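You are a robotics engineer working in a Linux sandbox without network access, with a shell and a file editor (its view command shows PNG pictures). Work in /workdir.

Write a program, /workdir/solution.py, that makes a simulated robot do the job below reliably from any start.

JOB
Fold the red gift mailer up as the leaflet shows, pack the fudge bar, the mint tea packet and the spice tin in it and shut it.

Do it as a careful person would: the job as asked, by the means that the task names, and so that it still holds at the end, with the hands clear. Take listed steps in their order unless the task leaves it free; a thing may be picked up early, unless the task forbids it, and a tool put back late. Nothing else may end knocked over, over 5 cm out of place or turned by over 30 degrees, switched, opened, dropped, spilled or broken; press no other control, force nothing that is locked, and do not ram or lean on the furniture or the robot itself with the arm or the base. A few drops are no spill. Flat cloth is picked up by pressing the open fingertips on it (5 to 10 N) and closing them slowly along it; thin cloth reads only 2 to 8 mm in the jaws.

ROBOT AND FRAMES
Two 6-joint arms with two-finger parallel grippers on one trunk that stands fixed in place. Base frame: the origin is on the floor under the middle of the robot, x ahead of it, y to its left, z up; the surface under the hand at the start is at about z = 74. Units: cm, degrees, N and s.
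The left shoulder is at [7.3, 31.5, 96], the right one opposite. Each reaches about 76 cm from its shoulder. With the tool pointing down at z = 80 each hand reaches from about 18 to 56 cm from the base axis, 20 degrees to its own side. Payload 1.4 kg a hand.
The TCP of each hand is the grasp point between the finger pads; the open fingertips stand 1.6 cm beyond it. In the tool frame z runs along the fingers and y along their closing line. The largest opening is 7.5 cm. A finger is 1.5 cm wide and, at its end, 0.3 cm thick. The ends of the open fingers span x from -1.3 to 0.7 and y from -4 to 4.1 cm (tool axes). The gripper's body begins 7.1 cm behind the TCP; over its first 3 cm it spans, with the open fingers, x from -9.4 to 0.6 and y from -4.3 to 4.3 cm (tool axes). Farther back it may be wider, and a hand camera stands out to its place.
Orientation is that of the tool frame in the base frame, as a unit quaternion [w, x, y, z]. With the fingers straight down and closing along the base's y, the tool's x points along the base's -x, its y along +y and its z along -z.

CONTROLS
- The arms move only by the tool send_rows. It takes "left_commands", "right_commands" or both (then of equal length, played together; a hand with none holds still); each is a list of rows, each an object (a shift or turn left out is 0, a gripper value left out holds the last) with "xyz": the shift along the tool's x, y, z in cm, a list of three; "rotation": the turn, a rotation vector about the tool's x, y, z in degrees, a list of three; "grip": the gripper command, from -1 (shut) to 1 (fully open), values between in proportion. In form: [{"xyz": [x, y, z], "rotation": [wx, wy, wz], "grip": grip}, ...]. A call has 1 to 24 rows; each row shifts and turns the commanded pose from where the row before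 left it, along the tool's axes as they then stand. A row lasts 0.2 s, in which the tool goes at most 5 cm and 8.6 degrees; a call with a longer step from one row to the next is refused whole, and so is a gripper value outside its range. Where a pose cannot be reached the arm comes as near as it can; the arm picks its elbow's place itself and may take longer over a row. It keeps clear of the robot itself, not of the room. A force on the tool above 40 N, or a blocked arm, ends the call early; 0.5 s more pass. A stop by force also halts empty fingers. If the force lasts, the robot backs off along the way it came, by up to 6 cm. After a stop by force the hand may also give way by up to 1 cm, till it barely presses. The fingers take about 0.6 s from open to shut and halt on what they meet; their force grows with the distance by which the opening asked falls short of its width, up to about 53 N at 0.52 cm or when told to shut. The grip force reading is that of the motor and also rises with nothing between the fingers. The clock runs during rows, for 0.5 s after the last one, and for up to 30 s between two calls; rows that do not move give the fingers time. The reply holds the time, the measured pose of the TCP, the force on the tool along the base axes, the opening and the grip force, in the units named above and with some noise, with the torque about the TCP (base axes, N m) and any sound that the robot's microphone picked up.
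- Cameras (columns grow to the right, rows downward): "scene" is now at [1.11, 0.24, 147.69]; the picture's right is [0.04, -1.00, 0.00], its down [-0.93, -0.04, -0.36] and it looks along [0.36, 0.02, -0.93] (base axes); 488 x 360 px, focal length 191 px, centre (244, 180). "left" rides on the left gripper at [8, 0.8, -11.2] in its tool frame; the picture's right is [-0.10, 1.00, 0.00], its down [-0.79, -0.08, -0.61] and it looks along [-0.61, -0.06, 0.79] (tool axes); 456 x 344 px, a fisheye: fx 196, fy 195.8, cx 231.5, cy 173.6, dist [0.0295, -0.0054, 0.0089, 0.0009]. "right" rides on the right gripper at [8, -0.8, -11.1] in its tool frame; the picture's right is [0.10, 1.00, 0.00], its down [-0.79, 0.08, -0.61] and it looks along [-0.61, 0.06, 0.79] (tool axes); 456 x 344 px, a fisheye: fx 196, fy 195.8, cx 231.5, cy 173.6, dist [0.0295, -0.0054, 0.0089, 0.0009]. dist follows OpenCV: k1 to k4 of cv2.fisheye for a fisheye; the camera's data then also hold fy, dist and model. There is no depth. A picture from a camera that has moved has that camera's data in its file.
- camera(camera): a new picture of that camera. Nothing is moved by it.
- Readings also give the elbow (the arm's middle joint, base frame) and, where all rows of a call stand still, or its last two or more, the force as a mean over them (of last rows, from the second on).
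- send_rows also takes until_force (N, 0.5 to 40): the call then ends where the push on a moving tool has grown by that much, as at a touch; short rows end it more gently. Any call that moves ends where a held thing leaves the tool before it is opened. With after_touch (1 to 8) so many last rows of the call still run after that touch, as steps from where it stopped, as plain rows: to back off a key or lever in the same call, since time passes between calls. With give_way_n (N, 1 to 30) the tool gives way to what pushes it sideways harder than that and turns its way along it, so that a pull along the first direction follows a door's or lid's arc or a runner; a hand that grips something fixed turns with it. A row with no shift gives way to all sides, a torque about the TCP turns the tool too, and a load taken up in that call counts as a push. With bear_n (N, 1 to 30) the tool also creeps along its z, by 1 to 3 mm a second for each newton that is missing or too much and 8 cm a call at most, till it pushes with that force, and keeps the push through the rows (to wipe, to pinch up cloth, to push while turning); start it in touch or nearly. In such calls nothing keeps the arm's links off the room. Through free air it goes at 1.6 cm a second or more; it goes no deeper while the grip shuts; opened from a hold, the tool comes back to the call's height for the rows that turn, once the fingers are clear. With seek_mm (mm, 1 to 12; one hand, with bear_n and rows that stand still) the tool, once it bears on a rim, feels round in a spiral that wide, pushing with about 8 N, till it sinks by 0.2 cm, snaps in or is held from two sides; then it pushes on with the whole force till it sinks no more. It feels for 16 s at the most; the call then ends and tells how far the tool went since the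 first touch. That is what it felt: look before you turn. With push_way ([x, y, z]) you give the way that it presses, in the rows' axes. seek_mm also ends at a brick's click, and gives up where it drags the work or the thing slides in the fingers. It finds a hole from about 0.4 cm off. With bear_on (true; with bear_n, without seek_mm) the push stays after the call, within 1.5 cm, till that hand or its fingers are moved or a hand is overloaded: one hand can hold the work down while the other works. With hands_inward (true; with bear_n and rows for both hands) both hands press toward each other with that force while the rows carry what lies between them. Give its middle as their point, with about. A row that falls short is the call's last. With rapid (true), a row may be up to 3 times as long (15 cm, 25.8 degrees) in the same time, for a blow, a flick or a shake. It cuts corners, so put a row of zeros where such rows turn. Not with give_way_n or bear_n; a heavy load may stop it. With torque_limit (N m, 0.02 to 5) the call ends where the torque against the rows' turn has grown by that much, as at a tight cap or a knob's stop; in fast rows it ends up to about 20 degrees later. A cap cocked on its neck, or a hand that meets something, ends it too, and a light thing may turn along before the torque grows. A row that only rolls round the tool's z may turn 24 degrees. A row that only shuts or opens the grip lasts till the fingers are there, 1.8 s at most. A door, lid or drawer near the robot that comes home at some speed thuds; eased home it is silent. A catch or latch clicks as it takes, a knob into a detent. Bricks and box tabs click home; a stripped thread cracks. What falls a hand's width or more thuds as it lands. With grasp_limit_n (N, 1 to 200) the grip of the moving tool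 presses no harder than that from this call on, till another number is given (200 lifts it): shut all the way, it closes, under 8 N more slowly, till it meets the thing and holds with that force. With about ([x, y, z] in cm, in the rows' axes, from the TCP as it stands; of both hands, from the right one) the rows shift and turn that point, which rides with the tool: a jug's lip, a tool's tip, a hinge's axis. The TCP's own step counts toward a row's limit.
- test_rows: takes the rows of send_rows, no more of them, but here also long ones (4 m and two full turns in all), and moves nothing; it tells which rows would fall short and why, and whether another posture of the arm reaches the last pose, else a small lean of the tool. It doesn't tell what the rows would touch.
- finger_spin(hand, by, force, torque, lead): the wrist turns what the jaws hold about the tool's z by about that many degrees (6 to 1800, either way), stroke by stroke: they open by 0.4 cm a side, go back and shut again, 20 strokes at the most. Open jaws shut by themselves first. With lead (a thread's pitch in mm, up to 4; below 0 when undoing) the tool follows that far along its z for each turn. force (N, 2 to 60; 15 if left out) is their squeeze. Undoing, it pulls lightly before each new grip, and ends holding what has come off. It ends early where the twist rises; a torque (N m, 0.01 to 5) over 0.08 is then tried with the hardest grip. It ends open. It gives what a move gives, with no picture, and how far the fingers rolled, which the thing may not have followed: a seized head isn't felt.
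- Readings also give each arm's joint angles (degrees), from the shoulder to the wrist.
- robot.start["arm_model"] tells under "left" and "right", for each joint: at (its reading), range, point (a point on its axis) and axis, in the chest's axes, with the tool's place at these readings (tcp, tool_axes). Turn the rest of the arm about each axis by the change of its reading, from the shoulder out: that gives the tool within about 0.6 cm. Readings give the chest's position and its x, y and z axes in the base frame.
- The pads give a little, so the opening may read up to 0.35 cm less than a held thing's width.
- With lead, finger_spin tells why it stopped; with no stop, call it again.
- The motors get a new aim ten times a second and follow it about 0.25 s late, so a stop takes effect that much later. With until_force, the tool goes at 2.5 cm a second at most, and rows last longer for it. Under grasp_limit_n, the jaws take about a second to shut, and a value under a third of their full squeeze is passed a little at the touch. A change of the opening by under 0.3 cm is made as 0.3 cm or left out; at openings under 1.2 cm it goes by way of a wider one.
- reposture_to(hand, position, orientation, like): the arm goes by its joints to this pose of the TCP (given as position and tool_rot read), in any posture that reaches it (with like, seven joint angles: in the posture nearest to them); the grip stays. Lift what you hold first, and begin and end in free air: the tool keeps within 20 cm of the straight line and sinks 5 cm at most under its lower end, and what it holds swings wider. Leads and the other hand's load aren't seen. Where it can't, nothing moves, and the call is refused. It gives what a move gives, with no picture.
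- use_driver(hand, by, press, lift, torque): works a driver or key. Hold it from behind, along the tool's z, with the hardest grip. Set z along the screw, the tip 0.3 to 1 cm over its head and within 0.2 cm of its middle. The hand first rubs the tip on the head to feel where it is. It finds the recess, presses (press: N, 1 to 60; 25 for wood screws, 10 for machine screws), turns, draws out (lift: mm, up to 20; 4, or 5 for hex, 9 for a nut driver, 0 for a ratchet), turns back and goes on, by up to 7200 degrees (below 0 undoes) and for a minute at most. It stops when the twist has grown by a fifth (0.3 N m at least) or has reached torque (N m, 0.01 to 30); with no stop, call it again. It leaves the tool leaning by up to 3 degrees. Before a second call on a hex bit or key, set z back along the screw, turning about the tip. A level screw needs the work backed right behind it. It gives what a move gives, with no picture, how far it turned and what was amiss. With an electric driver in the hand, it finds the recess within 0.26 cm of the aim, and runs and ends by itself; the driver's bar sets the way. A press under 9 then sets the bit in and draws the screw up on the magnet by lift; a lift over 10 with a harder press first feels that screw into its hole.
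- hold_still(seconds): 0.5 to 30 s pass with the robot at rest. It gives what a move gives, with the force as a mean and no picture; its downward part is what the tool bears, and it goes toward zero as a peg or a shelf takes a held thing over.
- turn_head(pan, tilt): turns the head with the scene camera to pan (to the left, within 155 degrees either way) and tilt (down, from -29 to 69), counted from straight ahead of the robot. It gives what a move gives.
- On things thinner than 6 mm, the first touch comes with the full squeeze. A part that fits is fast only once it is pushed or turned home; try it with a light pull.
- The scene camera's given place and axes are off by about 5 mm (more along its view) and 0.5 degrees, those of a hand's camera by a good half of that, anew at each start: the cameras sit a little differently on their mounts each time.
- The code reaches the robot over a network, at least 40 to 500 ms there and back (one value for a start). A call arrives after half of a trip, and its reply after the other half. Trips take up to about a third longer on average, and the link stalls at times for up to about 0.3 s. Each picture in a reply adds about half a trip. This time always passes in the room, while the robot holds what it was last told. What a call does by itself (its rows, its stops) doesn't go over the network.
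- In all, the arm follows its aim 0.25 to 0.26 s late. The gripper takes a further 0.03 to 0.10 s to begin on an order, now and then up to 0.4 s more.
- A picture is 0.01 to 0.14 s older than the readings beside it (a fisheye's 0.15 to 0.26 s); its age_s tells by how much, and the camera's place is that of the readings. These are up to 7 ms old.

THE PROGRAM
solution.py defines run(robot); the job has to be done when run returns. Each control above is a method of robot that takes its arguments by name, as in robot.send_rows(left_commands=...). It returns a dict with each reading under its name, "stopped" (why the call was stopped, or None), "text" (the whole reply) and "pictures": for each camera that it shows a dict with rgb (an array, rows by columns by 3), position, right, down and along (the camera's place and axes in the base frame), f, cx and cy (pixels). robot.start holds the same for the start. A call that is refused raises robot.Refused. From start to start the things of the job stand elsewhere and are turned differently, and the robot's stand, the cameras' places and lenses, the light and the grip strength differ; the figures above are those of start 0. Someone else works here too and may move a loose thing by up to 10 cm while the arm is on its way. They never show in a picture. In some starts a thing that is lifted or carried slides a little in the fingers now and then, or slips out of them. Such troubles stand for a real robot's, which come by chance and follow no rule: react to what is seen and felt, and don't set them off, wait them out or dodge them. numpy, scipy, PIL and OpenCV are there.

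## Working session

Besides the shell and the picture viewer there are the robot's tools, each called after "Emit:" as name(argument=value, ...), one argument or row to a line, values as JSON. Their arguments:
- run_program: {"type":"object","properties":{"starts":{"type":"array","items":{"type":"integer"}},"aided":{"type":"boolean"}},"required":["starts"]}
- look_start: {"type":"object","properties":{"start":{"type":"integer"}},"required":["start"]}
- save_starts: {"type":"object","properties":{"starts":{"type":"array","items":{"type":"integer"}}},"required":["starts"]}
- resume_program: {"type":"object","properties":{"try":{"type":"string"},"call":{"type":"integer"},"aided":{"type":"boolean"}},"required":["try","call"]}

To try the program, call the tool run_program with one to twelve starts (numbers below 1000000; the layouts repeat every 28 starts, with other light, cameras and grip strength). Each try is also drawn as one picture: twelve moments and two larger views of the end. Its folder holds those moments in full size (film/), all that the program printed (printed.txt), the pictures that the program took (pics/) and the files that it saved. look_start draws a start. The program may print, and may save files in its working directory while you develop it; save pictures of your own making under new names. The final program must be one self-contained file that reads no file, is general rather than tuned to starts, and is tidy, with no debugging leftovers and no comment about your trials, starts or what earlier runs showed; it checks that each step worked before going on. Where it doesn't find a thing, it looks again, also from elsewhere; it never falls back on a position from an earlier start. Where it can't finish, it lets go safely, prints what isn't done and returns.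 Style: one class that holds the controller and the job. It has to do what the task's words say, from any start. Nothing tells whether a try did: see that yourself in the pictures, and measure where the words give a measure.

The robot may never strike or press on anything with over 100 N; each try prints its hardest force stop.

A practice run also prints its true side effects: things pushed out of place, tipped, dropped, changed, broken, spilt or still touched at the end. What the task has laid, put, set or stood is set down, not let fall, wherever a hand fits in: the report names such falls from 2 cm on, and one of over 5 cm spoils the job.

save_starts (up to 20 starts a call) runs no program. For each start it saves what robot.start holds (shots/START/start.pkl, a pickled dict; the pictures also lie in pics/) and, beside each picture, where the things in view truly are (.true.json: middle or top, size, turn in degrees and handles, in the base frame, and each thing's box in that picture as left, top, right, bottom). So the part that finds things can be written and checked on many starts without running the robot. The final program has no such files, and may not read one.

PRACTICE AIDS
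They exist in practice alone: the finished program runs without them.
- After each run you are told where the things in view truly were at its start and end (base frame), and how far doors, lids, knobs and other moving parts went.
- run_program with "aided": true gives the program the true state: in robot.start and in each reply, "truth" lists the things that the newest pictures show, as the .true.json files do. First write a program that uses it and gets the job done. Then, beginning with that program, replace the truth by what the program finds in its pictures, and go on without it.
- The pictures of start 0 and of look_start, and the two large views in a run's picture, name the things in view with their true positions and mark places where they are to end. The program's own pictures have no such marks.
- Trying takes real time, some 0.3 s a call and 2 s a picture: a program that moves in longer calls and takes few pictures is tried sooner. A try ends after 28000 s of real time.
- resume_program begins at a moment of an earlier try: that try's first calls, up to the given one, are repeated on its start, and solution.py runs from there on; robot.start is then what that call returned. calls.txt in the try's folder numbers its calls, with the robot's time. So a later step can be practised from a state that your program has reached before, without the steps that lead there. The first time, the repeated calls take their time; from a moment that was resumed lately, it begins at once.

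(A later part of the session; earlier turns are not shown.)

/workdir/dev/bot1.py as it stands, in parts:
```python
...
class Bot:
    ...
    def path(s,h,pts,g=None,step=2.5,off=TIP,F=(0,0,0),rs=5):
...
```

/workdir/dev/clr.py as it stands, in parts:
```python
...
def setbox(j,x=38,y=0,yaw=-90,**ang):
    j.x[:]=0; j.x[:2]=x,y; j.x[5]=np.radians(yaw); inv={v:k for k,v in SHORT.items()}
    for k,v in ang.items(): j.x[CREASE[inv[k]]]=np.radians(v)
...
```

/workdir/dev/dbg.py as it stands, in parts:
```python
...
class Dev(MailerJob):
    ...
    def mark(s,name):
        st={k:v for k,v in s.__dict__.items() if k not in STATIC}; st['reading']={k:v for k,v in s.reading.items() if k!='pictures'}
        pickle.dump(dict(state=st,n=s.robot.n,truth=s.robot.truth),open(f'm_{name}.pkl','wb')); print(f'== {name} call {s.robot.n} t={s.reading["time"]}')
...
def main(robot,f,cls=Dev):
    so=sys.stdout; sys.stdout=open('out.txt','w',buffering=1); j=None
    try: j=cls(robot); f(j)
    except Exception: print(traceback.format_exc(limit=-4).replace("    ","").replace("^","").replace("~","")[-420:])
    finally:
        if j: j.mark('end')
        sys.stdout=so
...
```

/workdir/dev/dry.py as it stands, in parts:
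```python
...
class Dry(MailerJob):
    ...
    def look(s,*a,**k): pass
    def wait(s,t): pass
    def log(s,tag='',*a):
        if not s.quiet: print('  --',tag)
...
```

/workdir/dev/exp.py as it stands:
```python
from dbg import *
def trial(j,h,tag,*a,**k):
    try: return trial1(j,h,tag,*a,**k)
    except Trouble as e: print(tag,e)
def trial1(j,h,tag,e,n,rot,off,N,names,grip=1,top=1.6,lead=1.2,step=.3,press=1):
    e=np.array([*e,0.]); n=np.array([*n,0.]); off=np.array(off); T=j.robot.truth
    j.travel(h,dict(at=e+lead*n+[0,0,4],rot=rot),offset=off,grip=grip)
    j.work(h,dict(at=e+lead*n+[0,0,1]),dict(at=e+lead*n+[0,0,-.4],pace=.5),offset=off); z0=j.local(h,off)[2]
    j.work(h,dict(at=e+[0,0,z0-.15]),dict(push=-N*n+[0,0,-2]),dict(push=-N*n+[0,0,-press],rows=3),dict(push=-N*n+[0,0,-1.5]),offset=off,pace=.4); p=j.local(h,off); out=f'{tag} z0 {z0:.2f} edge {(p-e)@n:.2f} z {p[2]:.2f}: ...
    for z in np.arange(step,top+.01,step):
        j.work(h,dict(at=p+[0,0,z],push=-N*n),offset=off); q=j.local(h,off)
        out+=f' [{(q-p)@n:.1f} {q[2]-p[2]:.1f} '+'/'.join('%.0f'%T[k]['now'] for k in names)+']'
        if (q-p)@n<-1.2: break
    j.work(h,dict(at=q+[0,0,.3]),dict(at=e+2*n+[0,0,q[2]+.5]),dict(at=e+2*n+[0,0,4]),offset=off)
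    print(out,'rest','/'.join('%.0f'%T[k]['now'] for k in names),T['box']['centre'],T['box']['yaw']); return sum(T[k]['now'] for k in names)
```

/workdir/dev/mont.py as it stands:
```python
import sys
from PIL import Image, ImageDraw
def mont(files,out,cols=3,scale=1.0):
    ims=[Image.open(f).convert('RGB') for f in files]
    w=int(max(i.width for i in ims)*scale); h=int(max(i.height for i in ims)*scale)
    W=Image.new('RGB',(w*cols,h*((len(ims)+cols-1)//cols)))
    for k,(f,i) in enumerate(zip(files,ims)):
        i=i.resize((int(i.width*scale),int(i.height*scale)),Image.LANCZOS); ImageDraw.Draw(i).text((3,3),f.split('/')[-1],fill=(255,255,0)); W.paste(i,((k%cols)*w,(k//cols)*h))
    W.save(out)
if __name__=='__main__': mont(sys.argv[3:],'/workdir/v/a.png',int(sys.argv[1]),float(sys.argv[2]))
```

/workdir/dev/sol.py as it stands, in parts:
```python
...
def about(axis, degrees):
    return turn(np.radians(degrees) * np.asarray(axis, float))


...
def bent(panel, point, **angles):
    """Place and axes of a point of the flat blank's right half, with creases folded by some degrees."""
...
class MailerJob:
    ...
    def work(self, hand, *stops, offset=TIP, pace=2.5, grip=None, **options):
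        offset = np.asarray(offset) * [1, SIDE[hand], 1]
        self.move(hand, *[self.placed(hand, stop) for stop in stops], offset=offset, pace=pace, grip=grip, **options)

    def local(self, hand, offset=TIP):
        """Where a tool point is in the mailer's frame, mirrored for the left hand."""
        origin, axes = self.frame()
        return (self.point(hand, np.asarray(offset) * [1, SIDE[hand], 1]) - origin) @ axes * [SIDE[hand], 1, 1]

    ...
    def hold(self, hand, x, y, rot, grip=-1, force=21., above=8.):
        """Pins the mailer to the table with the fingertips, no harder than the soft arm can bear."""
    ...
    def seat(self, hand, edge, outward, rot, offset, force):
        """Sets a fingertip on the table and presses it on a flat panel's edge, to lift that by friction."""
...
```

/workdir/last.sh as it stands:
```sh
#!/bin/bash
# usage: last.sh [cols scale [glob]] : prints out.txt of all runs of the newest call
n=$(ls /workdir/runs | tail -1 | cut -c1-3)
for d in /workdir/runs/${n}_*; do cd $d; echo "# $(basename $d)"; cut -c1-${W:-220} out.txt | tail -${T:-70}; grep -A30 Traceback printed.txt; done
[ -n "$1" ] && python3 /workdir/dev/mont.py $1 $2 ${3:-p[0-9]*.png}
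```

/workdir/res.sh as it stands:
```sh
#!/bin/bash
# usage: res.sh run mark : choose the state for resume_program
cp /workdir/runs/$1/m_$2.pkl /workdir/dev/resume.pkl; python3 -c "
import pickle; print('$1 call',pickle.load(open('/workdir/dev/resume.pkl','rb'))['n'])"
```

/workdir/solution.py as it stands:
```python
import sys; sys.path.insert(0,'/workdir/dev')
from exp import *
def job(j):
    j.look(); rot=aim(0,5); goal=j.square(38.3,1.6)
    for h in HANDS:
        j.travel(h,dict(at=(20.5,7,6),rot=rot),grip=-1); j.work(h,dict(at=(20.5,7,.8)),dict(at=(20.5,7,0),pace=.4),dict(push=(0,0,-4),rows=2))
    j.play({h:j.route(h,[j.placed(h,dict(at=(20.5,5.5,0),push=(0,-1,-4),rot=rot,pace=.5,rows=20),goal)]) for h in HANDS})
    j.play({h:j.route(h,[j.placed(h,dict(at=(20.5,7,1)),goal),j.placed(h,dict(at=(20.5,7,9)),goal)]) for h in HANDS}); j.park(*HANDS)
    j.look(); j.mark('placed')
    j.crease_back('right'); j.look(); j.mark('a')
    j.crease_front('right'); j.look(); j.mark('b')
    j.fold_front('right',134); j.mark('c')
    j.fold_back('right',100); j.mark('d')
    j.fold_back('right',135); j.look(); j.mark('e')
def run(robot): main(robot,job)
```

```bash
cd /workdir; W=300 ./last.sh 2 1.5
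```

```text
# 035_start12
36 look | 42.2,1.8,74.1 -96 t0 
44 look | 40.3,1.4,74.2 -90 t0 
== placed call 44 t=79.1
46 hold 17 d -1.0,8.5,0.3 at -0.7,7.7,0.1 F 1,-1,20 | 40.3,1.4,74.2 -90 t0 
47 look | 40.3,1.4,74.2 -90 t0 
49 seated d 3.0,-13.0,-0.0 at 3.6,-13.4,0.5 F 7,-12,12 | 40.3,1.4,74.2 -90 t0 
NOTE 50 right hand out of reach, approached as far as the arm can row 1 (row 1: the arm would meet the other arm; short by 2.3 cm and 2.0 degrees)
ev/dbg.py", line 45, in play
MailerJob.play(s,routes,**kw)

  File "/workdir/dev/sol.py", line 264, in play
self.send(poses, **options)

  File "/workdir/dev/sol.py", line 285, in send
raise Trouble(self.reading['stopped'] or f'{short[0]}: {self.reading[short[0]]}')
sol.Trouble: right hand out of reach, approached as far as the arm can: row 1 (row 1: the arm would meet the other arm; short by 2.3 cm and 2.0 degrees)

== end call 50 t=95.2
```

```bash
cd /workdir/runs; for d in 012_start12 013_start12 022_start12 023_start12 024_start12 025_start12 026_start12; do echo "### $d"; tail -n +3 $d/solution.py | cut -c1-260 | head -14; [ -f $d/out.txt ] && cut -c1-230 $d/out.txt | head -12; done 2>&1 | head -150
```

```text
### 012_start12
def job(b):
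    c,B=b.frame(); W=lambda *p:c+B@np.array(p,float)
    b.go('left',(W(-3,1,3),Rz(-80)@Ry(-35)@DOWN),g=-1);b.go('left',W(-3,1,-0.5)); b.show('left')
    c,B=b.frame()
    R=B@Ry(25)@Rx(28)@Rz(180)@DOWN
    F=np.array([-0.3,3.8,1.6])
    b.go('right',(W(5,-14.2,6),R),off=F)
    b.go('right',W(5,-14.2,-1),W(5,-11.6,-2.8),off=F,step=1); b.show('right',off=F); b.pic('right')
    b.go('right',W(5,-11.3,-1),off=F,step=1); b.show('right',off=F)
    def arc(a): a=np.radians(a); return W(5,-5.65-5.0*np.cos(a),5.0*np.sin(a))
    for a in (0,10,20,30,20,10,30,45,60,45,30,15,60,75,90,75,60,45,30):
        b.go('right',arc(a),off=F,step=1); b.show('right',str(a),off=F)
        if a in(90,): b.pic('right')
        if a>20 and b.truth['front wall']['now']<3: break
resumed from /workdir/runs/010_start12/log.pkl 12
14  d -3.0,1.0,-0.5 at -3.5,-0.0,1.1 F -5.8,-2.6,21.9 box 36.0,1.4,74.1 -91 0 
NOTE 15 right hand out of reach, approached as far as the arm can row 15 (row 15: the arm would meet the robot's body; short by 1.0 cm and 5.0 degrees)
NOTE 16 right hand out of reach, approached as far as the arm can row 1 (row 1: the arm would meet the robot's body; short by 1.5 cm and 1.0 degrees)
16  d 5.3,-13.5,6.5 at 5.3,-13.5,6.5 F 0.1,0.2,3.7 box 36.0,1.4,74.1 -91 0 
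STOP 18 stopped in row 8 (right hand): the force on the tool passed its limit at 50 N (the readings are from after the stop); the commanded pose is now the measured one
NOTE 18 stops so far 1, the hardest at 50 N
18  d 5.0,-11.2,-1.0 at 6.1,-12.6,1.0 F 0.7,-1.0,6.8 box 35.9,1.4,74.5 -91 3 fw=-10 lfe=1 rfe=2 bw=2
NOTE 19 stops so far 1, the hardest at 50 N
19 0 d 5.0,-10.7,0.0 at 5.9,-12.1,2.3 F -0.1,-0.6,-4.3 box 36.0,1.4,74.2 -91 0 fw=-1 lfe=1 rfe=1
NOTE 20 stops so far 1, the hardest at 50 N
20 10 d 5.0,-10.6,0.9 at 5.9,-12.1,3.1 F 1.2,0.7,-3.7 box 36.0,1.4,74.2 -91 0 fw=-1 lfe=1 rfe=1
### 013_start12
def job(b):
    c,B=b.frame(); W=lambda *p:c+B@np.array(p,float)
    b.go('left',(W(-6,0,12),Rz(-60)@Ry(-20)@DOWN),W(-5,0,3),g=-1)
    b.go('left',W(-5,0,1),dict(F=(0,0,-25)),step=1); b.show('left')
    for th,N in ((8,8),(45,8),(25,12)):
        c,B=b.frame()
        R=B@Ry(th)@Rz(90)@DOWN; F=np.array([-0.3,-3.8,1.6])
        print('tilt',th,N)
        b.go('right',(W(26,0,6),R),W(25.5,0,1.5),off=F)
        b.go('right',W(25.5,0,-0.5),off=F,step=0.7); z0=b.tip('right',F)[2]-74; b.show('right',off=F)
        b.go('right',W(25.5,0,z0-0.1),W(23.3,0,z0-0.1),off=F,step=0.4); b.show('right',off=F)
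        e=((b.tip('right',F)-c)@B)[0]
        b.go('right',W(e,0,z0-0.1),F=B@[-N,0,0],off=F); b.show('right',off=F)
        for a in (3,7,12,20,30,45):
2  d -5.0,0.0,1.0 at -5.3,-1.0,0.2 F -1.2,-0.6,26.5 box 42.2,1.8,74.1 -96 0 
tilt 8 8
4  d 25.5,-0.0,-0.5 at 25.4,-0.1,-0.1 F 0.6,-0.3,7.4 box 42.2,1.8,74.1 -96 0 
5  d 23.3,0.0,-0.2 at 24.0,-0.2,-0.0 F 4.5,-6.0,3.0 box 42.2,1.8,74.1 -96 0 
6  d 24.0,-0.0,-0.2 at 23.8,-0.0,0.0 F 3.5,6.9,-2.3 box 42.2,1.8,74.1 -96 0 
7  d 24.0,-0.0,0.5 at 23.8,-0.0,0.3 F 6.6,-0.8,-3.8 box 42.2,1.8,74.1 -96 0 row=1
8  d 23.9,0.0,1.3 at 23.8,-0.0,1.2 F 6.3,0.5,-4.0 box 42.2,1.8,74.1 -96 0 rwt=2 row=2 riw=2
9  d 23.8,-0.0,2.4 at 23.6,-0.0,2.1 F 7.5,-0.6,-3.0 box 42.2,1.8,74.1 -96 0 rwt=6 row=2 riw=6
10  d 23.3,0.0,4.0 at 22.9,-0.0,3.8 F 7.0,-1.3,-2.7 box 42.2,1.8,74.1 -96 0 rwt=15 riw=15
11  d 22.4,0.0,5.9 at 21.5,-0.0,5.5 F 4.9,0.3,-0.8 box 42.2,1.8,74.1 -96 0 rwt=21 riw=26
12  d 20.5,0.0,8.4 at 17.9,0.5,7.6 F 0.8,-0.5,-3.0 box 42.2,1.8,74.1 -96 0 rwt=5 riw=15
14  d 27.0,0.0,9.0 at 26.9,0.1,9.2 F -2.4,6.2,-1.1 box 42.2,1.8,74.1 -96 0 rwt=5 riw=15
### 022_start12
def job(j):
    rng=np.random.default_rng(1); j.x[:2]=40,0; j.x[5]=-np.pi/2; out=[]
    for k in range(14):
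        cam=rng.choice([0,0,-90,-45]); at=np.array([rng.uniform(0,6),rng.uniform(-5,5),rng.uniform(6,12)])
        try: j.travel('left',dict(at=at,rot=aim(cam,rng.uniform(5,45),rng.uniform(-20,10))),grip=rng.choice([-1,1]))
        except Trouble as e: print(e); continue
        for m in range(14):
            at2=np.array([rng.uniform(-12,2),rng.uniform(-16,14),rng.uniform(3,14)]); rot=aim(rng.choice([0,0,-90,-45]),rng.uniform(0,40),rng.uniform(-20,15))
            s0=j.placed('right',dict(at=at2+[22,0,0],rot=rot)); s1=j.placed('right',dict(at=at2,rot=rot))
            if j.posture('right',s0['at'],s0['rot']) is None or j.posture('right',s1['at'],s1['rot']) is None: continue
            P=[(s['at']-s['rot']@TIP,s['rot']) for s in [dict(s0,at=s0['at']+(s1['at']-s0['at'])*t) for t in np.linspace(0,1,23)]]
            rows=[]; p0,r0=j.commanded['right']
            for p,r in P: rows.append(dict(xyz=(r0.T@(p-p0)).tolist(),rotation=np.degrees(turn_of(r0.T@r)).tolist())); p0,r0=p,r
            try: r=j.robot.r.test_rows(right_commands=rows)
154
right hand would fall short: row 20, 21, 22, 23 (row 20: the arm would meet the other arm; short by 0.4 cm and 0.0 degrees; no clear posture reaches the last pose from here; it does with the tool turned by [10.0, 9.0, 6.0] degrees
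right hand would fall short: row 12, 13, 14, 15, 16, 17, 18, 19, 20, 21, 22, 23 (row 12: the arm would meet the other arm; short by 1.1 cm and 0.0 degrees; no clear posture reaches the last pose from here; it does with the tool tu
right hand would fall short: row 7, 8, 9, 10, 11, 12, 13, 14, 15, 16, 17, 18, 19, 20, 21, 22, 23 (row 7: the arm would meet the other arm; short by 0.9 cm and 0.0 degrees; no clear posture reaches the last pose from here; it does 
every row is in reach
== end call 49 t=133.1
### 023_start12
def job(j):
    H,Wk='left','right'; ho=np.array((.5,0,1.6))
    j.travel(H,dict(at=(0,4,7),rot=aim(0,38,12)),offset=ho,grip=-1)
    j.work(H,dict(at=(0,4,1.2)),dict(at=(0,4,.2),pace=.5),dict(push=(0,0,-22)),offset=ho); j.peek('scene'); j.show('hold',H,ho)
    for N in (4,7,10):
        for tag,rot,off,g in (('pad8',aim(0,10,-8),(.2,3.75,1.6),1),('shut',aim(0,10,-14),(.2,-.3,1.6),-1)):
            r=trial(j,Wk,f'front {tag} N{N}',(5,-12.95),(0,-1),rot,off,N,['front'],grip=g,top=3.3,step=.4)
            if r and r>3: j.peek('scene'); return
def run(robot): main(robot,job)
38 hold d -0.0,4.0,0.2 at 0.3,3.4,-0.3 F 0,1,23 | 42.2,1.8,74.1 -96 t0 
front pad8 N4 z0 0.46 edge -0.22 z 0.60: [-0.09 0.18 1] [-0.11 0.61 4] [-0.99 1.24 0] [-2.38 2.06 0] rest 0 [42.2, 1.8, 74.1] -96.0
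front shut N4 z0 0.58 edge -1.58 z 1.38: [-2.28 1.33 0] rest 0 [42.2, 1.8, 74.1] -96.0
front pad8 N7 z0 0.46 edge -0.38 z 0.64: [-0.38 0.31 2] [-0.38 0.60 5] [-0.45 0.98 8] [-0.66 1.35 2] [-4.38 3.08 0] rest 0 [42.5, 1.8, 74.1] -95.0
NOTE 65 right hand out of reach, approached as far as the arm can row 5 (row 5: the arm would meet the other arm; short by 2.2 cm and 2.0 degrees)
front shut N7 right hand out of reach, approached as far as the arm can: row 5 (row 5: the arm would meet the other arm; short by 2.2 cm and 2.0 degrees)
front pad8 N10 z0 0.44 edge -0.99 z 0.55: [-1.12 0.19 0] [-6.34 2.28 0] rest 0 [43.5, 1.8, 74.1] -91.0
NOTE 76 right hand out of reach, approached as far as the arm can row 6 (row 6: the arm would meet the other arm; short by 1.3 cm and 1.0 degrees)
front shut N10 right hand out of reach, approached as far as the arm can: row 6 (row 6: the arm would meet the other arm; short by 1.3 cm and 1.0 degrees)
== end call 76 t=125.6
### 024_start12
def job(j):
    H,Wk='left','right'; ho=np.array((.5,0,1.6))
    j.travel(H,dict(at=(5,-3,7),rot=aim(-90,20,0)),offset=ho,grip=-1)
    j.work(H,dict(at=(5,-3,1.2)),dict(at=(5,-3,.2),pace=.5),dict(push=(0,0,-22)),offset=ho); j.peek('scene'); j.show('hold',H,ho)
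    E=[('right front ear',(14.05,-8.6)),('right back ear',(14.05,8.6))]; k=0
    for tag,rot,off,g,pr in (('pad4',aim(-90,4.5),(.1,-3.75,1.6),1,2),('pad4 press',aim(-90,4.5),(.1,-3.75,1.6),1,14),('pad15',aim(-90,15),(.1,-3.75,1.6),1,2),('pad15 press',aim(-90,15),(.1,-3.75,1.6),1,14),
        ('pad30',aim(-90,30),(.1,-3.75,1.6),1,2),('pad50',aim(-90,50),(.1,-3.75,1.6),1,2),('pad50 press',aim(-90,50),(.1,-3.75,1.6),1,10),('shut0',aim(-90,0),(.1,.3,1.6),-1,2),('shut10 press',aim(-90,10),(.1,.3,1.6),-1,14),('shut25',aim(-90,25),(.1,.3,1.6),-1,
        r=trial(j,Wk,tag,E[k][1],(1,0),rot,off,4,[E[k][0]],grip=g,top=2.2,step=.25,press=pr)
        if r and r>2.5: k+=1
        if k>1: break
def run(robot): main(robot,job)
38 hold d -5.0,-3.0,0.2 at -4.7,-3.5,-0.1 F -0,3,24 | 42.2,1.8,74.1 -96 t0 
pad4 z0 0.23 edge 0.04 z 0.26: [-0.5 0.2 2] [-0.5 0.5 5] [-0.5 0.6 6] [-0.5 1.0 10] [-0.5 1.1 11] [-0.6 1.4 14] [-0.6 1.5 16] [-1.2 2.0 2] rest 2 [42.2, 1.8, 74.1] -96.0
pad4 press z0 0.25 edge -0.38 z 0.28: [-0.1 0.2 4] [-0.1 0.6 9] [-0.2 0.9 11] [-0.2 1.0 13] [-0.2 1.2 15] [-0.3 1.4 18] [-0.4 1.8 22] [-0.4 2.0 24] rest 6 [42.2, 1.8, 74.1] -96.0
pad15 z0 0.09 edge -0.40 z 0.16: [-0.0 0.1 -0] [-0.0 0.5 4] [-0.0 0.7 6] [-0.0 0.8 8] [-0.1 1.2 12] [-0.1 1.3 13] [-0.2 1.5 16] [-0.3 1.8 19] rest 3 [42.2, 1.8, 74.1] -96.0
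== end call 74 t=112.3
### 025_start12
def job(j):
    H,Wk='left','right'; ho=np.array((.5,0,1.6))
    j.travel(H,dict(at=(1,4,7),rot=aim(0,38,12)),offset=ho,grip=-1)
    j.work(H,dict(at=(1,4,1.2)),dict(at=(1,4,.2),pace=.5),dict(push=(0,0,-27)),dict(push=(0,-3,-27)),offset=ho); j.peek('scene'); j.show('hold',H,ho)
    for N in (5,7,9):
        for tag,rot,off,g,pr in (('pad5',aim(0,10,-5),(.2,3.75,1.6),1,12),('pad14',aim(0,10,-14),(.2,3.75,1.6),1,12)):
            r=trial(j,Wk,f'front {tag} N{N}',(6,-12.95),(0,-1),rot,off,N,['front'],grip=g,top=3.7,step=.4,press=pr)
            if r and r>3: j.peek('scene'); return
def run(robot): main(robot,job)
38 hold d -1.0,4.0,0.2 at -0.6,2.8,-0.5 F 1,5,28 | 42.2,1.8,74.1 -96 t0 
front pad5 N5 z0 0.42 edge -0.25 z 0.45: [-0.1 0.2 2] [-0.1 0.6 5] [-0.2 1.0 8] [-0.2 1.3 10] [-1.0 1.9 0] [-3.0 2.9 0] rest 0 [42.2, 1.8, 74.1] -96.0
front pad14 N5 z0 0.49 edge -2.19 z 0.88: [-3.4 1.3 -0] rest -0 [42.2, 1.8, 74.1] -96.0
front pad5 N7 z0 0.43 edge -0.37 z 0.44: [-0.1 0.4 3] [-0.2 0.6 4] [-0.2 0.9 7] [-0.2 1.3 10] [-0.3 1.6 12] [-0.3 1.9 15] [-3.8 3.8 0] rest 0 [42.3, 1.8, 74.1] -96.0
front pad14 N7 z0 0.50 edge -3.58 z 1.17: [-5.0 2.2 0] rest 0 [42.3, 1.8, 74.1] -96.0
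front pad5 N9 z0 0.38 edge 1.00 z 0.42: [-0.8 0.1 0] [-1.6 0.2 -0] rest 0 [42.3, 1.8, 74.1] -96.0
front pad14 N9 z0 0.44 edge 1.05 z 0.58: [-1.8 0.3 -0] rest -0 [42.3, 1.8, 74.1] -96.0
== end call 80 t=136.2
### 026_start12
def job(j):
    H,Wk='left','right'
    j.hold(H,1,-3,aim(0,35,0),25); j.peek('scene')
    n=np.array([.337,.942,0]); path=[]
    for a in (0,4,8,14,20,26,30):
        p,R=bent('back',(11.5,22.2,0),back=a); path.append((p*[1,1,1] if a else p,R@n))
    j.pick_edge(Wk,path,n,about(UP,-19.7)@aim(0,40,5),(.6,-3.75,1.55),6); j.peek('scene'); j.log()
    j.work(Wk,dict(at=(22,14,14)))
    j.unhold(H); j.hold(H,1,4,aim(0,38,10),29); j.work(H,dict(push=(0,-4,-29)),offset=NOSE)
    path=[]
    for a in (0,5,10,20,30,40):
        p,R=bent('front',(6,-12.95,0),front=a); path.append((p,-R[:,1]))
    j.pick_edge(Wk,path,(0,-1,0),aim(0,10,-6),(.2,3.75,1.6),10.5); j.peek('scene'); j.log(); j.mark('lifted')
def run(robot): main(robot,job)
40 seat d 11.8,23.0,0.0 at 11.3,22.5,-0.1 F 0,-0,8 | 42.2,1.8,74.1 -96 t0 
41 load d 11.5,22.2,-0.0 at 10.7,22.0,-0.2 F -1,12,4 | 42.2,1.8,74.1 -96 t0 
42 lift d 11.5,20.1,8.3 at 10.8,19.8,7.5 F -2,14,-1 | 42.2,1.8,74.1 -96 t0 back=18 lid=14 rw=10
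43 off d 11.6,22.2,8.5 at 11.8,22.6,8.9 F 3,-12,0 | 42.2,1.8,74.1 -96 t0 back=2
44  | 42.2,1.8,74.1 -96 t0 back=2
```

```bash
cd /workdir/runs; for d in 031_start12 032_start12 034_start12; do echo "### $d"; tail -n +3 $d/solution.py | cut -c1-260 | head -14; [ -f $d/out.txt ] && cut -c1-200 $d/out.txt | head -40; done 2>&1 | head -130
```

```text
### 031_start12
def front_stop(a,rot,depth=1.5,M=22,x=4):
    e,R=bent('front',(x,-12.95,0),front=a); z=rot[:,2]; al=12
    if a<90-al:
        at=e+z*min(depth,(e[2]-.15)/-z[2]); b=np.radians(al+10); F=M/7.3/np.sin(np.radians(a)+b)*np.array([0,np.cos(b),np.sin(b)])
    else: at=e+R[:,1]*depth; F=M/(7.3-depth)*R[:,2]
    return dict(at=at,push=F,rot=rot,pace=1)
def job(j):
    H,Wk='left','right'; A=j.angle; T=j.robot.truth
    j.hold(H,4,1.5,aim(0,35,0),21); j.peek('scene'); j.log('hold',H,NOSE); j.sync()
    rot=aim(0,25,-12); off=np.array((.2,3.75,1.55)); a0=A('front'); s=front_stop(a0,rot)['at']
    j.travel(Wk,dict(at=s+[0,-1.5,4],rot=rot),offset=off,grip=1)
    j.work(Wk,dict(at=s+[0,-1.5,0],push=(0,0,-2),pace=.8),dict(at=s,push=(0,2,-1),pace=.5),offset=off); j.log('in',Wk,off)
    j.work(Wk,*[front_stop(a,rot) for a in (a0,a0+6,a0+12,30,40,50,60,70,80,90,100)],offset=off); j.log('up',Wk,off); j.reading=j.robot.hold_still(seconds=5)
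    j.work(Wk,*[dict(front_stop(b,rot),push=(0,0,0),pace=2) for b in (80,60,45)],offset=off); j.log('rest',Wk,off)
55 hold d -4.0,1.5,0.3 at -4.4,1.0,-0.1 F -0,-1,22 | 42.3,1.8,74.1 -96 t0 front=7 back=4
57 in d 3.6,-12.8,0.1 at 4.4,-14.4,0.6 F 7,-9,12 | 42.3,1.8,74.1 -96 t0 front=7 back=4
58 up d 4.0,-4.8,5.9 at 3.8,-4.3,6.2 F 5,-8,2 | 42.4,1.8,74.1 -96 t0 front=102 back=4
60 rest d 3.4,-10.6,3.9 at 3.8,-11.0,3.6 F -2,3,-1 | 42.4,1.8,74.1 -96 t0 front=58 back=4
63 hold d -4.0,5.0,0.3 at -4.0,4.2,-0.2 F 1,1,21 | 42.4,1.8,74.1 -96 t0 front=58 back=4
== rehold call 63 t=124.8
100 5 108.6 108.6 F [ 2.92 -8.05  1.  ] rest 63.0 63.0 [42.4, 1.8, 74.1] -96.0
120 0 129.0 129.0 F [ 3.61 -8.88  1.9 ] rest 68.8 68.8 [42.4, 1.8, 74.1] -96.0
120 5 129.9 130.1 F [ 3.28 -6.6   1.1 ] rest 76.2 76.2 [42.4, 1.8, 74.1] -96.0
140 0 139.0 139.0 F [ 4.22 -9.93  7.7 ] rest 79.0 79.0 [42.4, 1.8, 74.1] -96.0
140 5 139.9 141.3 F [ 4.33 -8.01  7.  ] rest 83.6 83.6 [42.4, 1.8, 74.1] -96.0
155 5 144.6 147.8 F [ 4.14 -8.13 12.  ] rest 87.7 87.7 [42.4, 1.8, 74.1] -96.0
170 5 153.7 160.6 F [ 4.33 -4.99 14.6 ] rest 95.5 95.3 [42.4, 1.8, 74.1] -96.0
99 clear | 42.4,1.8,74.1 -96 t0 front=95 back=4 lfe=-42 rfe=-42
101  | 42.4,1.8,74.5 -96 t4 front=95 back=4 lfe=-42 rfe=-42
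== front call 101 t=249.5
== end call 101 t=249.5
### 032_start12
def job(j):
    j.look()
    j.crease_back('right'); j.mark('a')
    j.crease_front('right'); j.mark('b')
    j.fold_front('right',128); j.mark('c')
    j.fold_back('right',100); j.mark('d')
    j.fold_back('right',135); j.look(); j.mark('e')
def run(robot): main(robot,job)
36 look | 42.2,1.8,74.1 -96 t0 
39 look | 42.3,1.8,74.1 -96 t0 
41 seated d 11.5,22.2,-0.0 at 10.7,21.8,0.0 F 0,12,-2 | 42.3,1.8,74.1 -96 t0 
42 lifted d 11.5,15.0,11.6 at 11.3,14.1,11.3 F -2,9,-1 | 42.3,1.8,74.1 -96 t0 back=4
45 look | 42.3,1.8,74.1 -96 t0 back=4
== a call 46 t=87.7
49 look | 42.3,1.8,74.1 -96 t0 back=4
53 tipped d 11.5,7.2,21.7 at 11.6,8.0,22.3 F -1,9,2 | 40.9,1.9,77.8 -96 t40 front=40 back=26 lid=9 lo=5 rw=8 ro=4
57 look | 42.3,1.7,74.7 -96 t6 front=8 back=6?
== b call 57 t=115.2
60 look | 42.3,1.7,74.1 -96 t0 front=8 back=7
63 over d 4.0,-2.3,4.7 at 4.0,-1.8,4.9 F 3,-7,4 | 42.7,1.5,74.1 -94 t0 front=128 back=8
64 held d 4.0,-2.3,4.7 at 3.9,-1.7,4.9 F 3,-6,3 | 42.7,1.5,74.1 -94 t0 front=129 back=8
66 look | 42.7,1.5,74.1 -94 t0 front=76 back=8
== c call 67 t=148.9
70 look | 42.8,1.5,74.1 -94 t0 front=76 back=8
74 over d 11.5,1.7,14.1 at 11.9,1.8,13.9 F 0,7,-0 | 42.5,1.4,74.1 -96 t0 front=76 back=80 lid=6 rw=61
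76 look | 42.5,1.4,74.1 -96 t0 front=76 back=25 lid=6? rw=61?
78 look | 42.5,1.4,74.1 -96 t0 front=76 back=25 lid=6? rw=28
== d call 79 t=178.8
82 look | 42.4,1.9,74.2 -96 t0 front=72 back=26 lid=6? rw=28
86 over d 11.5,-6.0,8.5 at 11.9,-7.2,7.9 F -1,5,-2 | 42.4,1.9,74.1 -96 t0 front=72 back=26? rw=28?
88 look | 42.4,1.9,74.1 -96 t0 front=72 back=26? rw=28?
90 look | 42.4,1.9,74.1 -96 t0 front=72 back=28 rw=28
92 look | 43.2,1.8,77.0 -96 t29 front=72 back=28? rw=28?
== e call 92 t=213.2
== end call 92 t=213.2
### 034_start12
def job(j):
    j.look()
    j.crease_back('right'); j.look(); j.mark('a')
    j.crease_front('right'); j.look(); j.mark('b')
    j.fold_front('right',134); j.mark('c')
    j.fold_back('right',100); j.mark('d')
    j.fold_back('right',135); j.look(); j.mark('e')
def run(robot): main(robot,job)
36 look | 42.2,1.8,74.1 -96 t0 
39 look | 42.2,1.8,74.2 -96 t0 
NOTE 40 right hand out of reach, approached as far as the arm can row 16 (row 16: the arm would meet the other arm; short by 2.1 cm and 3.0 degrees)
/dbg.py", line 45, in play
MailerJob.play(s,routes,**kw)

  File "/workdir/dev/sol.py", line 264, in play
self.send(poses, **options)

  File "/workdir/dev/sol.py", line 285, in send
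raise Trouble(self.reading['stopped'] or f'{short[0]}: {self.reading[short[0]]}')
sol.Trouble: right hand out of reach, approached as far as the arm can: row 16 (row 16: the arm would meet the other arm; short by 2.1 cm and 3.0 degrees)

== end call 40 t=69.5
```

```bash
cd /workdir; cat > solution.py <<'E'
import sys; sys.path.insert(0,'/workdir/dev')
from exp import *
GRASP=np.array([[0,0,-1],[-1,0,0],[0,1,0.]])
def pick_ear(j,h,wall,top=55,N=5.5):
    ear=wall+'_ear'; y=-8.6 if wall=='front' else 8.6; off=np.array((.1,-3.75,1.6)); rot=aim(-90,10)
    j.seat(h,np.array([14.05,y,0]),np.array([1,0,0]),rot,off,N)
    st=[]
    for a in np.linspace(5,top,9):
        p,R=bent(ear,(14.05,y,.1),**{ear:a}); st.append(dict(at=p,push=-N*R[:,0]+1.2*R[:,2],pace=.5))
    j.work(h,*st[:3],offset=off); j.log('a',h,off); j.work(h,*st[3:],offset=off); j.log('top',h,off); j.wait(2)
    p=j.local(h,off); j.work(h,dict(at=p+[.5,0,1]),dict(at=p+[4,0,2]),offset=off); j.log('off',h,off)
def lift_wall(j,h,wall,top=50,e=38):
    ear=wall+'_ear'; s=-1 if wall=='front' else 1; y=9.3*s
    def pose(w,r):
        p,R=bent(ear,(9+r,y,.15),**{ear:e,wall:w}); return dict(at=p,rot=R@about(UP,15*s)@GRASP)
    low=np.array((0,-1.5,1.6)); a=pose(0,2.4)
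    j.work(h,dict(at=(17,y,3),rot=a['rot']),dict(at=(15.5,y,.35),pace=1),dict(at=(12,y,.45),pace=.7),offset=low,grip=-.2); j.log('under',h,low)
    j.work(h,dict(a,rows=2),dict(grip=-1,rows=3)); j.log(f"pinched {j.reading[h+'_gripper_width']}",h)
    st=[]
    for w in np.linspace(6,top,8):
        R=bent(wall,(0,y,0),**{wall:w})[1]; st.append(dict(pose(w,2.4),push=R[:,2]*min(1,w/16)*4.5,pace=.6))
    j.work(h,*st); j.log('up',h); j.wait(3)
    j.work(h,pose(top*.5,2.4)); j.work(h,dict(grip=-.2,rows=2),pose(top*.5,8)); j.log('left',h)
def job(j):
    j.hold('left',2,0,aim(0,35)); j.look()
    pick_ear(j,'right','front'); j.look(); j.mark('a')
    lift_wall(j,'right','front'); j.look(); j.mark('b')
    j.work('right',dict(at=(20,-5,8)))
    pick_ear(j,'right','back'); j.look(); j.mark('c')
    lift_wall(j,'right','back'); j.look(); j.mark('d')
def run(robot): main(robot,job)
E
cat > dev/d1.py <<'E'
import sys; sys.path.insert(0,'/workdir')
from dry import *
import solution as S
j=Dry(); setbox(j,40.3,1.4,-90); j.mark=lambda *a:None; j.reading=dict(j.reading)
S.job(j)
E
cd dev; python3 d1.py; cd ..; ./res.sh 035_start12 placed
```

```text
l 14: 
l 9: 
  -- hold 18
r 11: 
r+l 14: 
  -- seated
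r+l 6: 
  -- a
r+l 12: CMD rail/f+ 1.6@2-11; CMD f-/f+ 2.0@11-11
  -- top
r+l 4: 
  -- off
r+l 17: r:cmd cam/plat 1.4@8-16
  -- under
r+l 5: r:cmd cam/plat 1.4@0-4
  -- pinched 7.5
r+l 16: r:rail/ri 0.1@12-15; r:rail/table 0.4@14-15
  -- up
r+l 6: r:rail/ri 0.5@0-0; r:rail/table 0.8@0-0
r+l 5: 
  -- left
r+l 3: 
r 7: 
r+l 14: 
  -- seated
r+l 6: 
  -- a
r+l 12: 
  -- top
r+l 4: 
  -- off
035_start12 call 44Traceback (most recent call last):
  File "/workdir/dev/d1.py", line 5, in <module>
    S.job(j)
    ~~~~~^^^
  File "/workdir/solution.py", line 30, in job
    lift_wall(j,'right','back'); j.look(); j.mark('d')
    ~~~~~~~~~^^^^^^^^^^^^^^^^^^
  File "/workdir/solution.py", line 17, in lift_wall
    j.work(h,dict(at=(17,y,3),rot=a['rot']),dict(at=(15.5,y,.35),pace=1),dict(at=(12,y,.45),pace=.7),offset=low,grip=-.2); j.log('under',h,low)
    ~~~~~~^^^^^^^^^^^^^^^^^^^^^^^^^^^^^^^^^^^^^^^^^^^^^^^^^^^^^^^^^^^^^^^^^^^^^^^^^^^^^^^^^^^^^^^^^^^^^^^^^^^^^^^^^^^^^^^
  File "/workdir/dev/sol.py", line 646, in work
    self.move(hand, *[self.placed(hand, stop) for stop in stops], offset=offset, pace=pace, grip=grip, **options)
    ~~~~~~~~~^^^^^^^^^^^^^^^^^^^^^^^^^^^^^^^^^^^^^^^^^^^^^^^^^^^^^^^^^^^^^^^^^^^^^^^^^^^^^^^^^^^^^^^^^^^^^^^^^^^^
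  File "/workdir/dev/sol.py", line 289, in move
    routes, other = {hand: self.route(hand, stops, offset, pace, grip)}, OTHER[hand]
                           ~~~~~~~~~~^^^^^^^^^^^^^^^^^^^^^^^^^^^^^^^^^
  File "/workdir/dev/sol.py", line 234, in route
    raise Trouble(f'the {hand} hand cannot reach {np.round(p1).tolist()}')
sol.Trouble: the right hand cannot reach [50.0, -16.0, 77.0]
```

```bash
cd /workdir; python3 - <<'E'
p='solution.py'; s=open(p).read()
s=s.replace("def lift_wall(j,h,wall,top=50,e=38):","def lift_wall(j,h,wall,top=50,e=52):")
s=s.replace("rot=R@about(UP,15*s)@GRASP)","rot=R@about(UP,(-12+.3*w if s<0 else -8+.5*w))@GRASP)")
open(p,'w').write(s)
E
cd dev; python3 d1.py 2>&1 | tail -32 | cut -c1-200
```

```text
r+l 12: CMD rail/f+ 1.6@2-11; CMD f-/f+ 2.0@11-11
  -- top
r+l 4: 
  -- off
r+l 15: 
  -- under
r+l 5: 
  -- pinched 7.5
r+l 16: r:rail/table 0.0@12-15; r:rail/rt 0.0@14-15; r:rail/ri 0.0@12-15; r:rail/ro 0.0@14-15; r:limit J4 0.6@15-15
  -- up
r+l 7: r:rail/ri 0.0@0-2; r:rail/table 0.0@0-2; r:rail/rt 0.0@0-0; r:rail/ro 0.1@0-0
r+l 5: 
  -- left
r+l 3: 
r 6: 
r+l 14: 
  -- seated
r+l 6: 
  -- a
r+l 12: 
  -- top
r+l 4: 
  -- off
r+l 14: 
  -- under
r+l 5: 
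  -- pinched 7.5
r+l 11: 
  -- up
r+l 5: 
r+l 5: 
  -- left
```

```bash
cd /workdir; sed -i 's/(-12+.3\*w if s<0/(-.65*w if s<0/' solution.py; cd dev; python3 d1.py 2>&1 | tail -28 | head -10| cut -c1-200
```

```text
r+l 14: 
  -- under
r+l 5: 
  -- pinched 7.5
r+l 10: 
  -- up
r+l 4: 
r+l 5: 
  -- left
r+l 3: 
```

Emit:
resume_program(
  try="035_start12",
  call=44,
  aided=true,
)

```text
start 12: the program ran to its end; ended at 153 s after 31 calls; force stops 0; side effects: treats is still touched; treats right back ear is still touched; picture: runs/036_start12/film.png
truly, at the start (base frame, cm): red gift mailer middle [42.2, 1.8, 74.1], turned -96.0 degrees; fudge bar middle [56.1, 19.9, 74.9], turned 15.0 degrees; red gift mailer inside top [42.6, 1.8, 74.3], turned -96.0 degrees; mint tea packet middle [46.1, 33.8, 74.9], turned 78.0 degrees; spice tin middle [44.4, -36.0, 74.9], turned -123.0 degrees; red gift mailer right front ear middle [31.9, -8.7, 74.1], turned to -0.0 degrees (shut 90.0, open 0.0); red gift mailer right wall top middle [40.5, -15.1, 74.1], turned to 0.0 degrees (shut 90.0, open 0.0); red gift mailer right outer wall middle [40.9, -11.1, 74.1], turned to -0.0 degrees (shut 90.0, open 0.0); red gift mailer right inner wall middle [40.1, -19.0, 74.1], turned to 0.0 degrees (shut 90.0, open 0.0); red gift mailer front wall middle [33.0, 2.8, 74.1], turned to -0.0 degrees (shut 90.0, open 0.0); red gift mailer right back ear middle [50.1, -10.6, 74.1], turned to 0.0 degrees (shut 90.0, open 0.0); red gift mailer back wall middle [51.5, 0.8, 74.1], turned to -0.0 degrees (shut 90.0, open 0.0); red gift mailer left front ear middle [34.3, 14.2, 74.1], turned to -0.0 degrees (shut 90.0, open 0.0); red gift mailer right lid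 wing middle [59.4, -11.0, 74.1], turned to 0.0 degrees (shut 90.0, open 0.0); red gift mailer left outer wall middle [43.6, 14.7, 74.1], turned to -0.0 degrees (shut 90.0, open 0.0); red gift mailer lid middle [60.6, -0.1, 74.1], turned to -0.0 degrees (shut 90.0, open 0.0)
truly, at the end (base frame, cm): red gift mailer middle [40.5, 1.3, 74.1], turned -91.0 degrees; fudge bar middle [56.2, 19.9, 74.9], turned 15.0 degrees; red gift mailer inside top [40.9, 1.2, 74.3], turned -91.0 degrees; mint tea packet middle [46.1, 33.8, 74.9], turned 78.0 degrees; spice tin middle [44.4, -36.0, 74.9], turned -123.0 degrees; red gift mailer right back ear middle [49.0, -9.8, 76.5], turned to 41.4 degrees (shut 90.0, open 0.0); red gift mailer front wall middle [31.3, 1.4, 74.8], turned to 11.1 degrees (shut 90.0, open 0.0); red gift mailer right outer wall middle [40.2, -11.7, 74.2], turned to 0.0 degrees (shut 90.0, open 0.0); red gift mailer back wall middle [49.7, 1.1, 74.9], turned to 12.2 degrees (shut 90.0, open 0.0); red gift mailer right lid wing middle [58.4, -10.0, 76.8], turned to 0.0 degrees (shut 90.0, open 0.0); red gift mailer right wall top middle [40.1, -15.7, 74.2], turned to -0.0 degrees (shut 90.0, open 0.0); red gift mailer left outer wall middle [40.7, 14.3, 74.2], turned to 0.6 degrees (shut 90.0, open 0.0); red gift mailer left front ear middle [31.6, 12.9, 74.9], turned to 1.4 degrees (shut 90.0, open 0.0); red gift mailer right inner wall middle [40.1, -19.6, 74.2], turned to 0.0 degrees (shut 90.0, open 0.0); red gift mailer left back ear middle [49.8, 12.6, 74.9], turned to 0.1 degrees (shut 90.0, open 0.0); red gift mailer left wall top middle [40.8, 18.2, 74.2], turned to -0.0 degrees (shut 90.0, open 0.0)
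truly, parts that move: red gift mailer right front ear turns from 90 (shut) to 0 (open) degrees: -0 at the start, -0 to 54.9 on the way, 29.5 at the end; red gift mailer right wall top turns from 90 (shut) to 0 (open) degrees: 0 at the start, 0 to 0 on the way, -0 at the end; red gift mailer right outer wall turns from 90 (shut) to 0 (open) degrees: -0 at the start, -0 to 0.1 on the way, 0 at the end; red gift mailer right inner wall turns from 90 (shut) to 0 (open) degrees: 0 at the start, 0 to 0 on the way, 0 at the end; red gift mailer front wall turns from 90 (shut) to 0 (open) degrees: -0 at the start, -0 to 25.7 on the way, 11.1 at the end; red gift mailer right back ear turns from 90 (shut) to 0 (open) degrees: 0 at the start, 0 to 54.1 on the way, 41.4 at the end; red gift mailer back wall turns from 90 (shut) to 0 (open) degrees: -0 at the start, -0 to 29 on the way, 12.2 at the end; red gift mailer left front ear turns from 90 (shut) to 0 (open) degrees: -0 at the start, -0 to 1.4 on the way, 1.4 at the end
```

```bash
cd /workdir; W=200 ./last.sh 2 1.5
```

```text
# 036_start12
46 hold 18 d -2.0,-0.0,0.3 at -1.9,-0.9,0.1 F 1,1,21 | 40.3,1.4,74.1 -90 t0 
47 look | 40.3,1.4,74.1 -90 t0 
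49 seated d 14.0,-8.6,-0.0 at 13.7,-8.8,0.3 F 7,-5,3 | 40.3,1.4,74.1 -90 t0 
50 a d 13.8,-8.6,1.6 at 13.6,-8.8,1.5 F 5,-1,-4 | 40.3,1.4,74.1 -90 t0 rfe=13
51 top d 11.9,-8.6,4.3 at 12.3,-8.8,3.9 F 5,-0,-2 | 40.3,1.4,74.1 -90 t0 rfe=43
53 off d 16.3,-8.8,6.0 at 16.3,-8.4,6.0 F -2,5,-1 | 40.3,1.4,74.1 -90 t0 rfe=20
54 look | 40.3,1.4,74.1 -90 t0 rfe=20
== a call 54 t=102.7
55 under d 12.0,-9.3,0.4 at 15.6,-9.5,0.3 F 21,-2,20 | 40.3,1.4,74.1 -90 t0 rfe=17
56 pinched 0.22 d 10.5,-9.3,2.0 at 10.5,-9.2,2.6 F 1,0,1 | 40.3,1.4,74.1 -90 t0 rfe=52
57 up d 10.5,-6.5,4.2 at 10.1,-8.1,4.0 F 0,-12,-2 | 40.2,1.4,74.2 -93 t0 front=25 rfe=55
60 left d 13.9,-6.3,7.4 at 13.9,-5.5,7.4 F 0,0,-3 | 40.2,1.4,74.1 -93 t0 front=11 rfe=30
61 look | 40.2,1.4,74.1 -93 t0 front=11 rfe=30
== b call 61 t=119.1
64 seated d 14.1,8.6,-0.0 at 13.7,8.0,0.2 F 10,-11,2 | 40.2,1.4,74.1 -93 t0 front=11 rfe=30?
65 a d 13.8,8.6,1.6 at 13.6,8.0,1.2 F 5,1,-4 | 40.2,1.4,74.1 -93 t0 front=11 rfe=30? rbe=11
66 top d 11.9,8.6,4.3 at 12.4,8.0,3.6 F 10,-12,4 | 40.2,1.4,74.1 -93 t0 front=11 rfe=30? rbe=41
68 off d 16.4,8.0,5.7 at 16.5,8.3,5.6 F -4,10,-1 | 40.2,1.4,74.1 -93 t0 front=11 rfe=30? rbe=19
69 look | 40.2,1.4,74.1 -93 t0 front=11 rfe=30? rbe=19
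== c call 69 t=136.0
70 under d 12.0,9.3,0.4 at 12.5,9.4,0.4 F 3,-6,2 | 40.2,1.4,74.1 -93 t0 front=11 rfe=30? rbe=20
71 pinched 0.22 d 10.5,9.3,2.0 at 10.4,9.6,2.3 F 0,2,-0 | 40.2,1.4,74.1 -93 t0 front=11 rfe=30? rbe=52
72 up d 10.5,6.5,4.2 at 10.0,8.0,4.7 F -6,10,-9 | 40.3,1.4,74.5 -93 t2 front=11 back=28 lo=2 rfe=30? rbe=54
NOTE 75 right hand out of reach, approached as far as the arm can row 1 (row 1: the arm can't take that pose from this posture; short by 0.0 cm and 3.0 degrees)
ne 45, in play
MailerJob.play(s,routes,**kw)

  File "/workdir/dev/sol.py", line 264, in play
self.send(poses, **options)

  File "/workdir/dev/sol.py", line 285, in send
raise Trouble(self.reading['stopped'] or f'{short[0]}: {self.reading[short[0]]}')
sol.Trouble: right hand out of reach, approached as far as the arm can: row 1 (row 1: the arm can't take that pose from this posture; short by 0.0 cm and 3.0 degrees)

== end call 75 t=152.6
```

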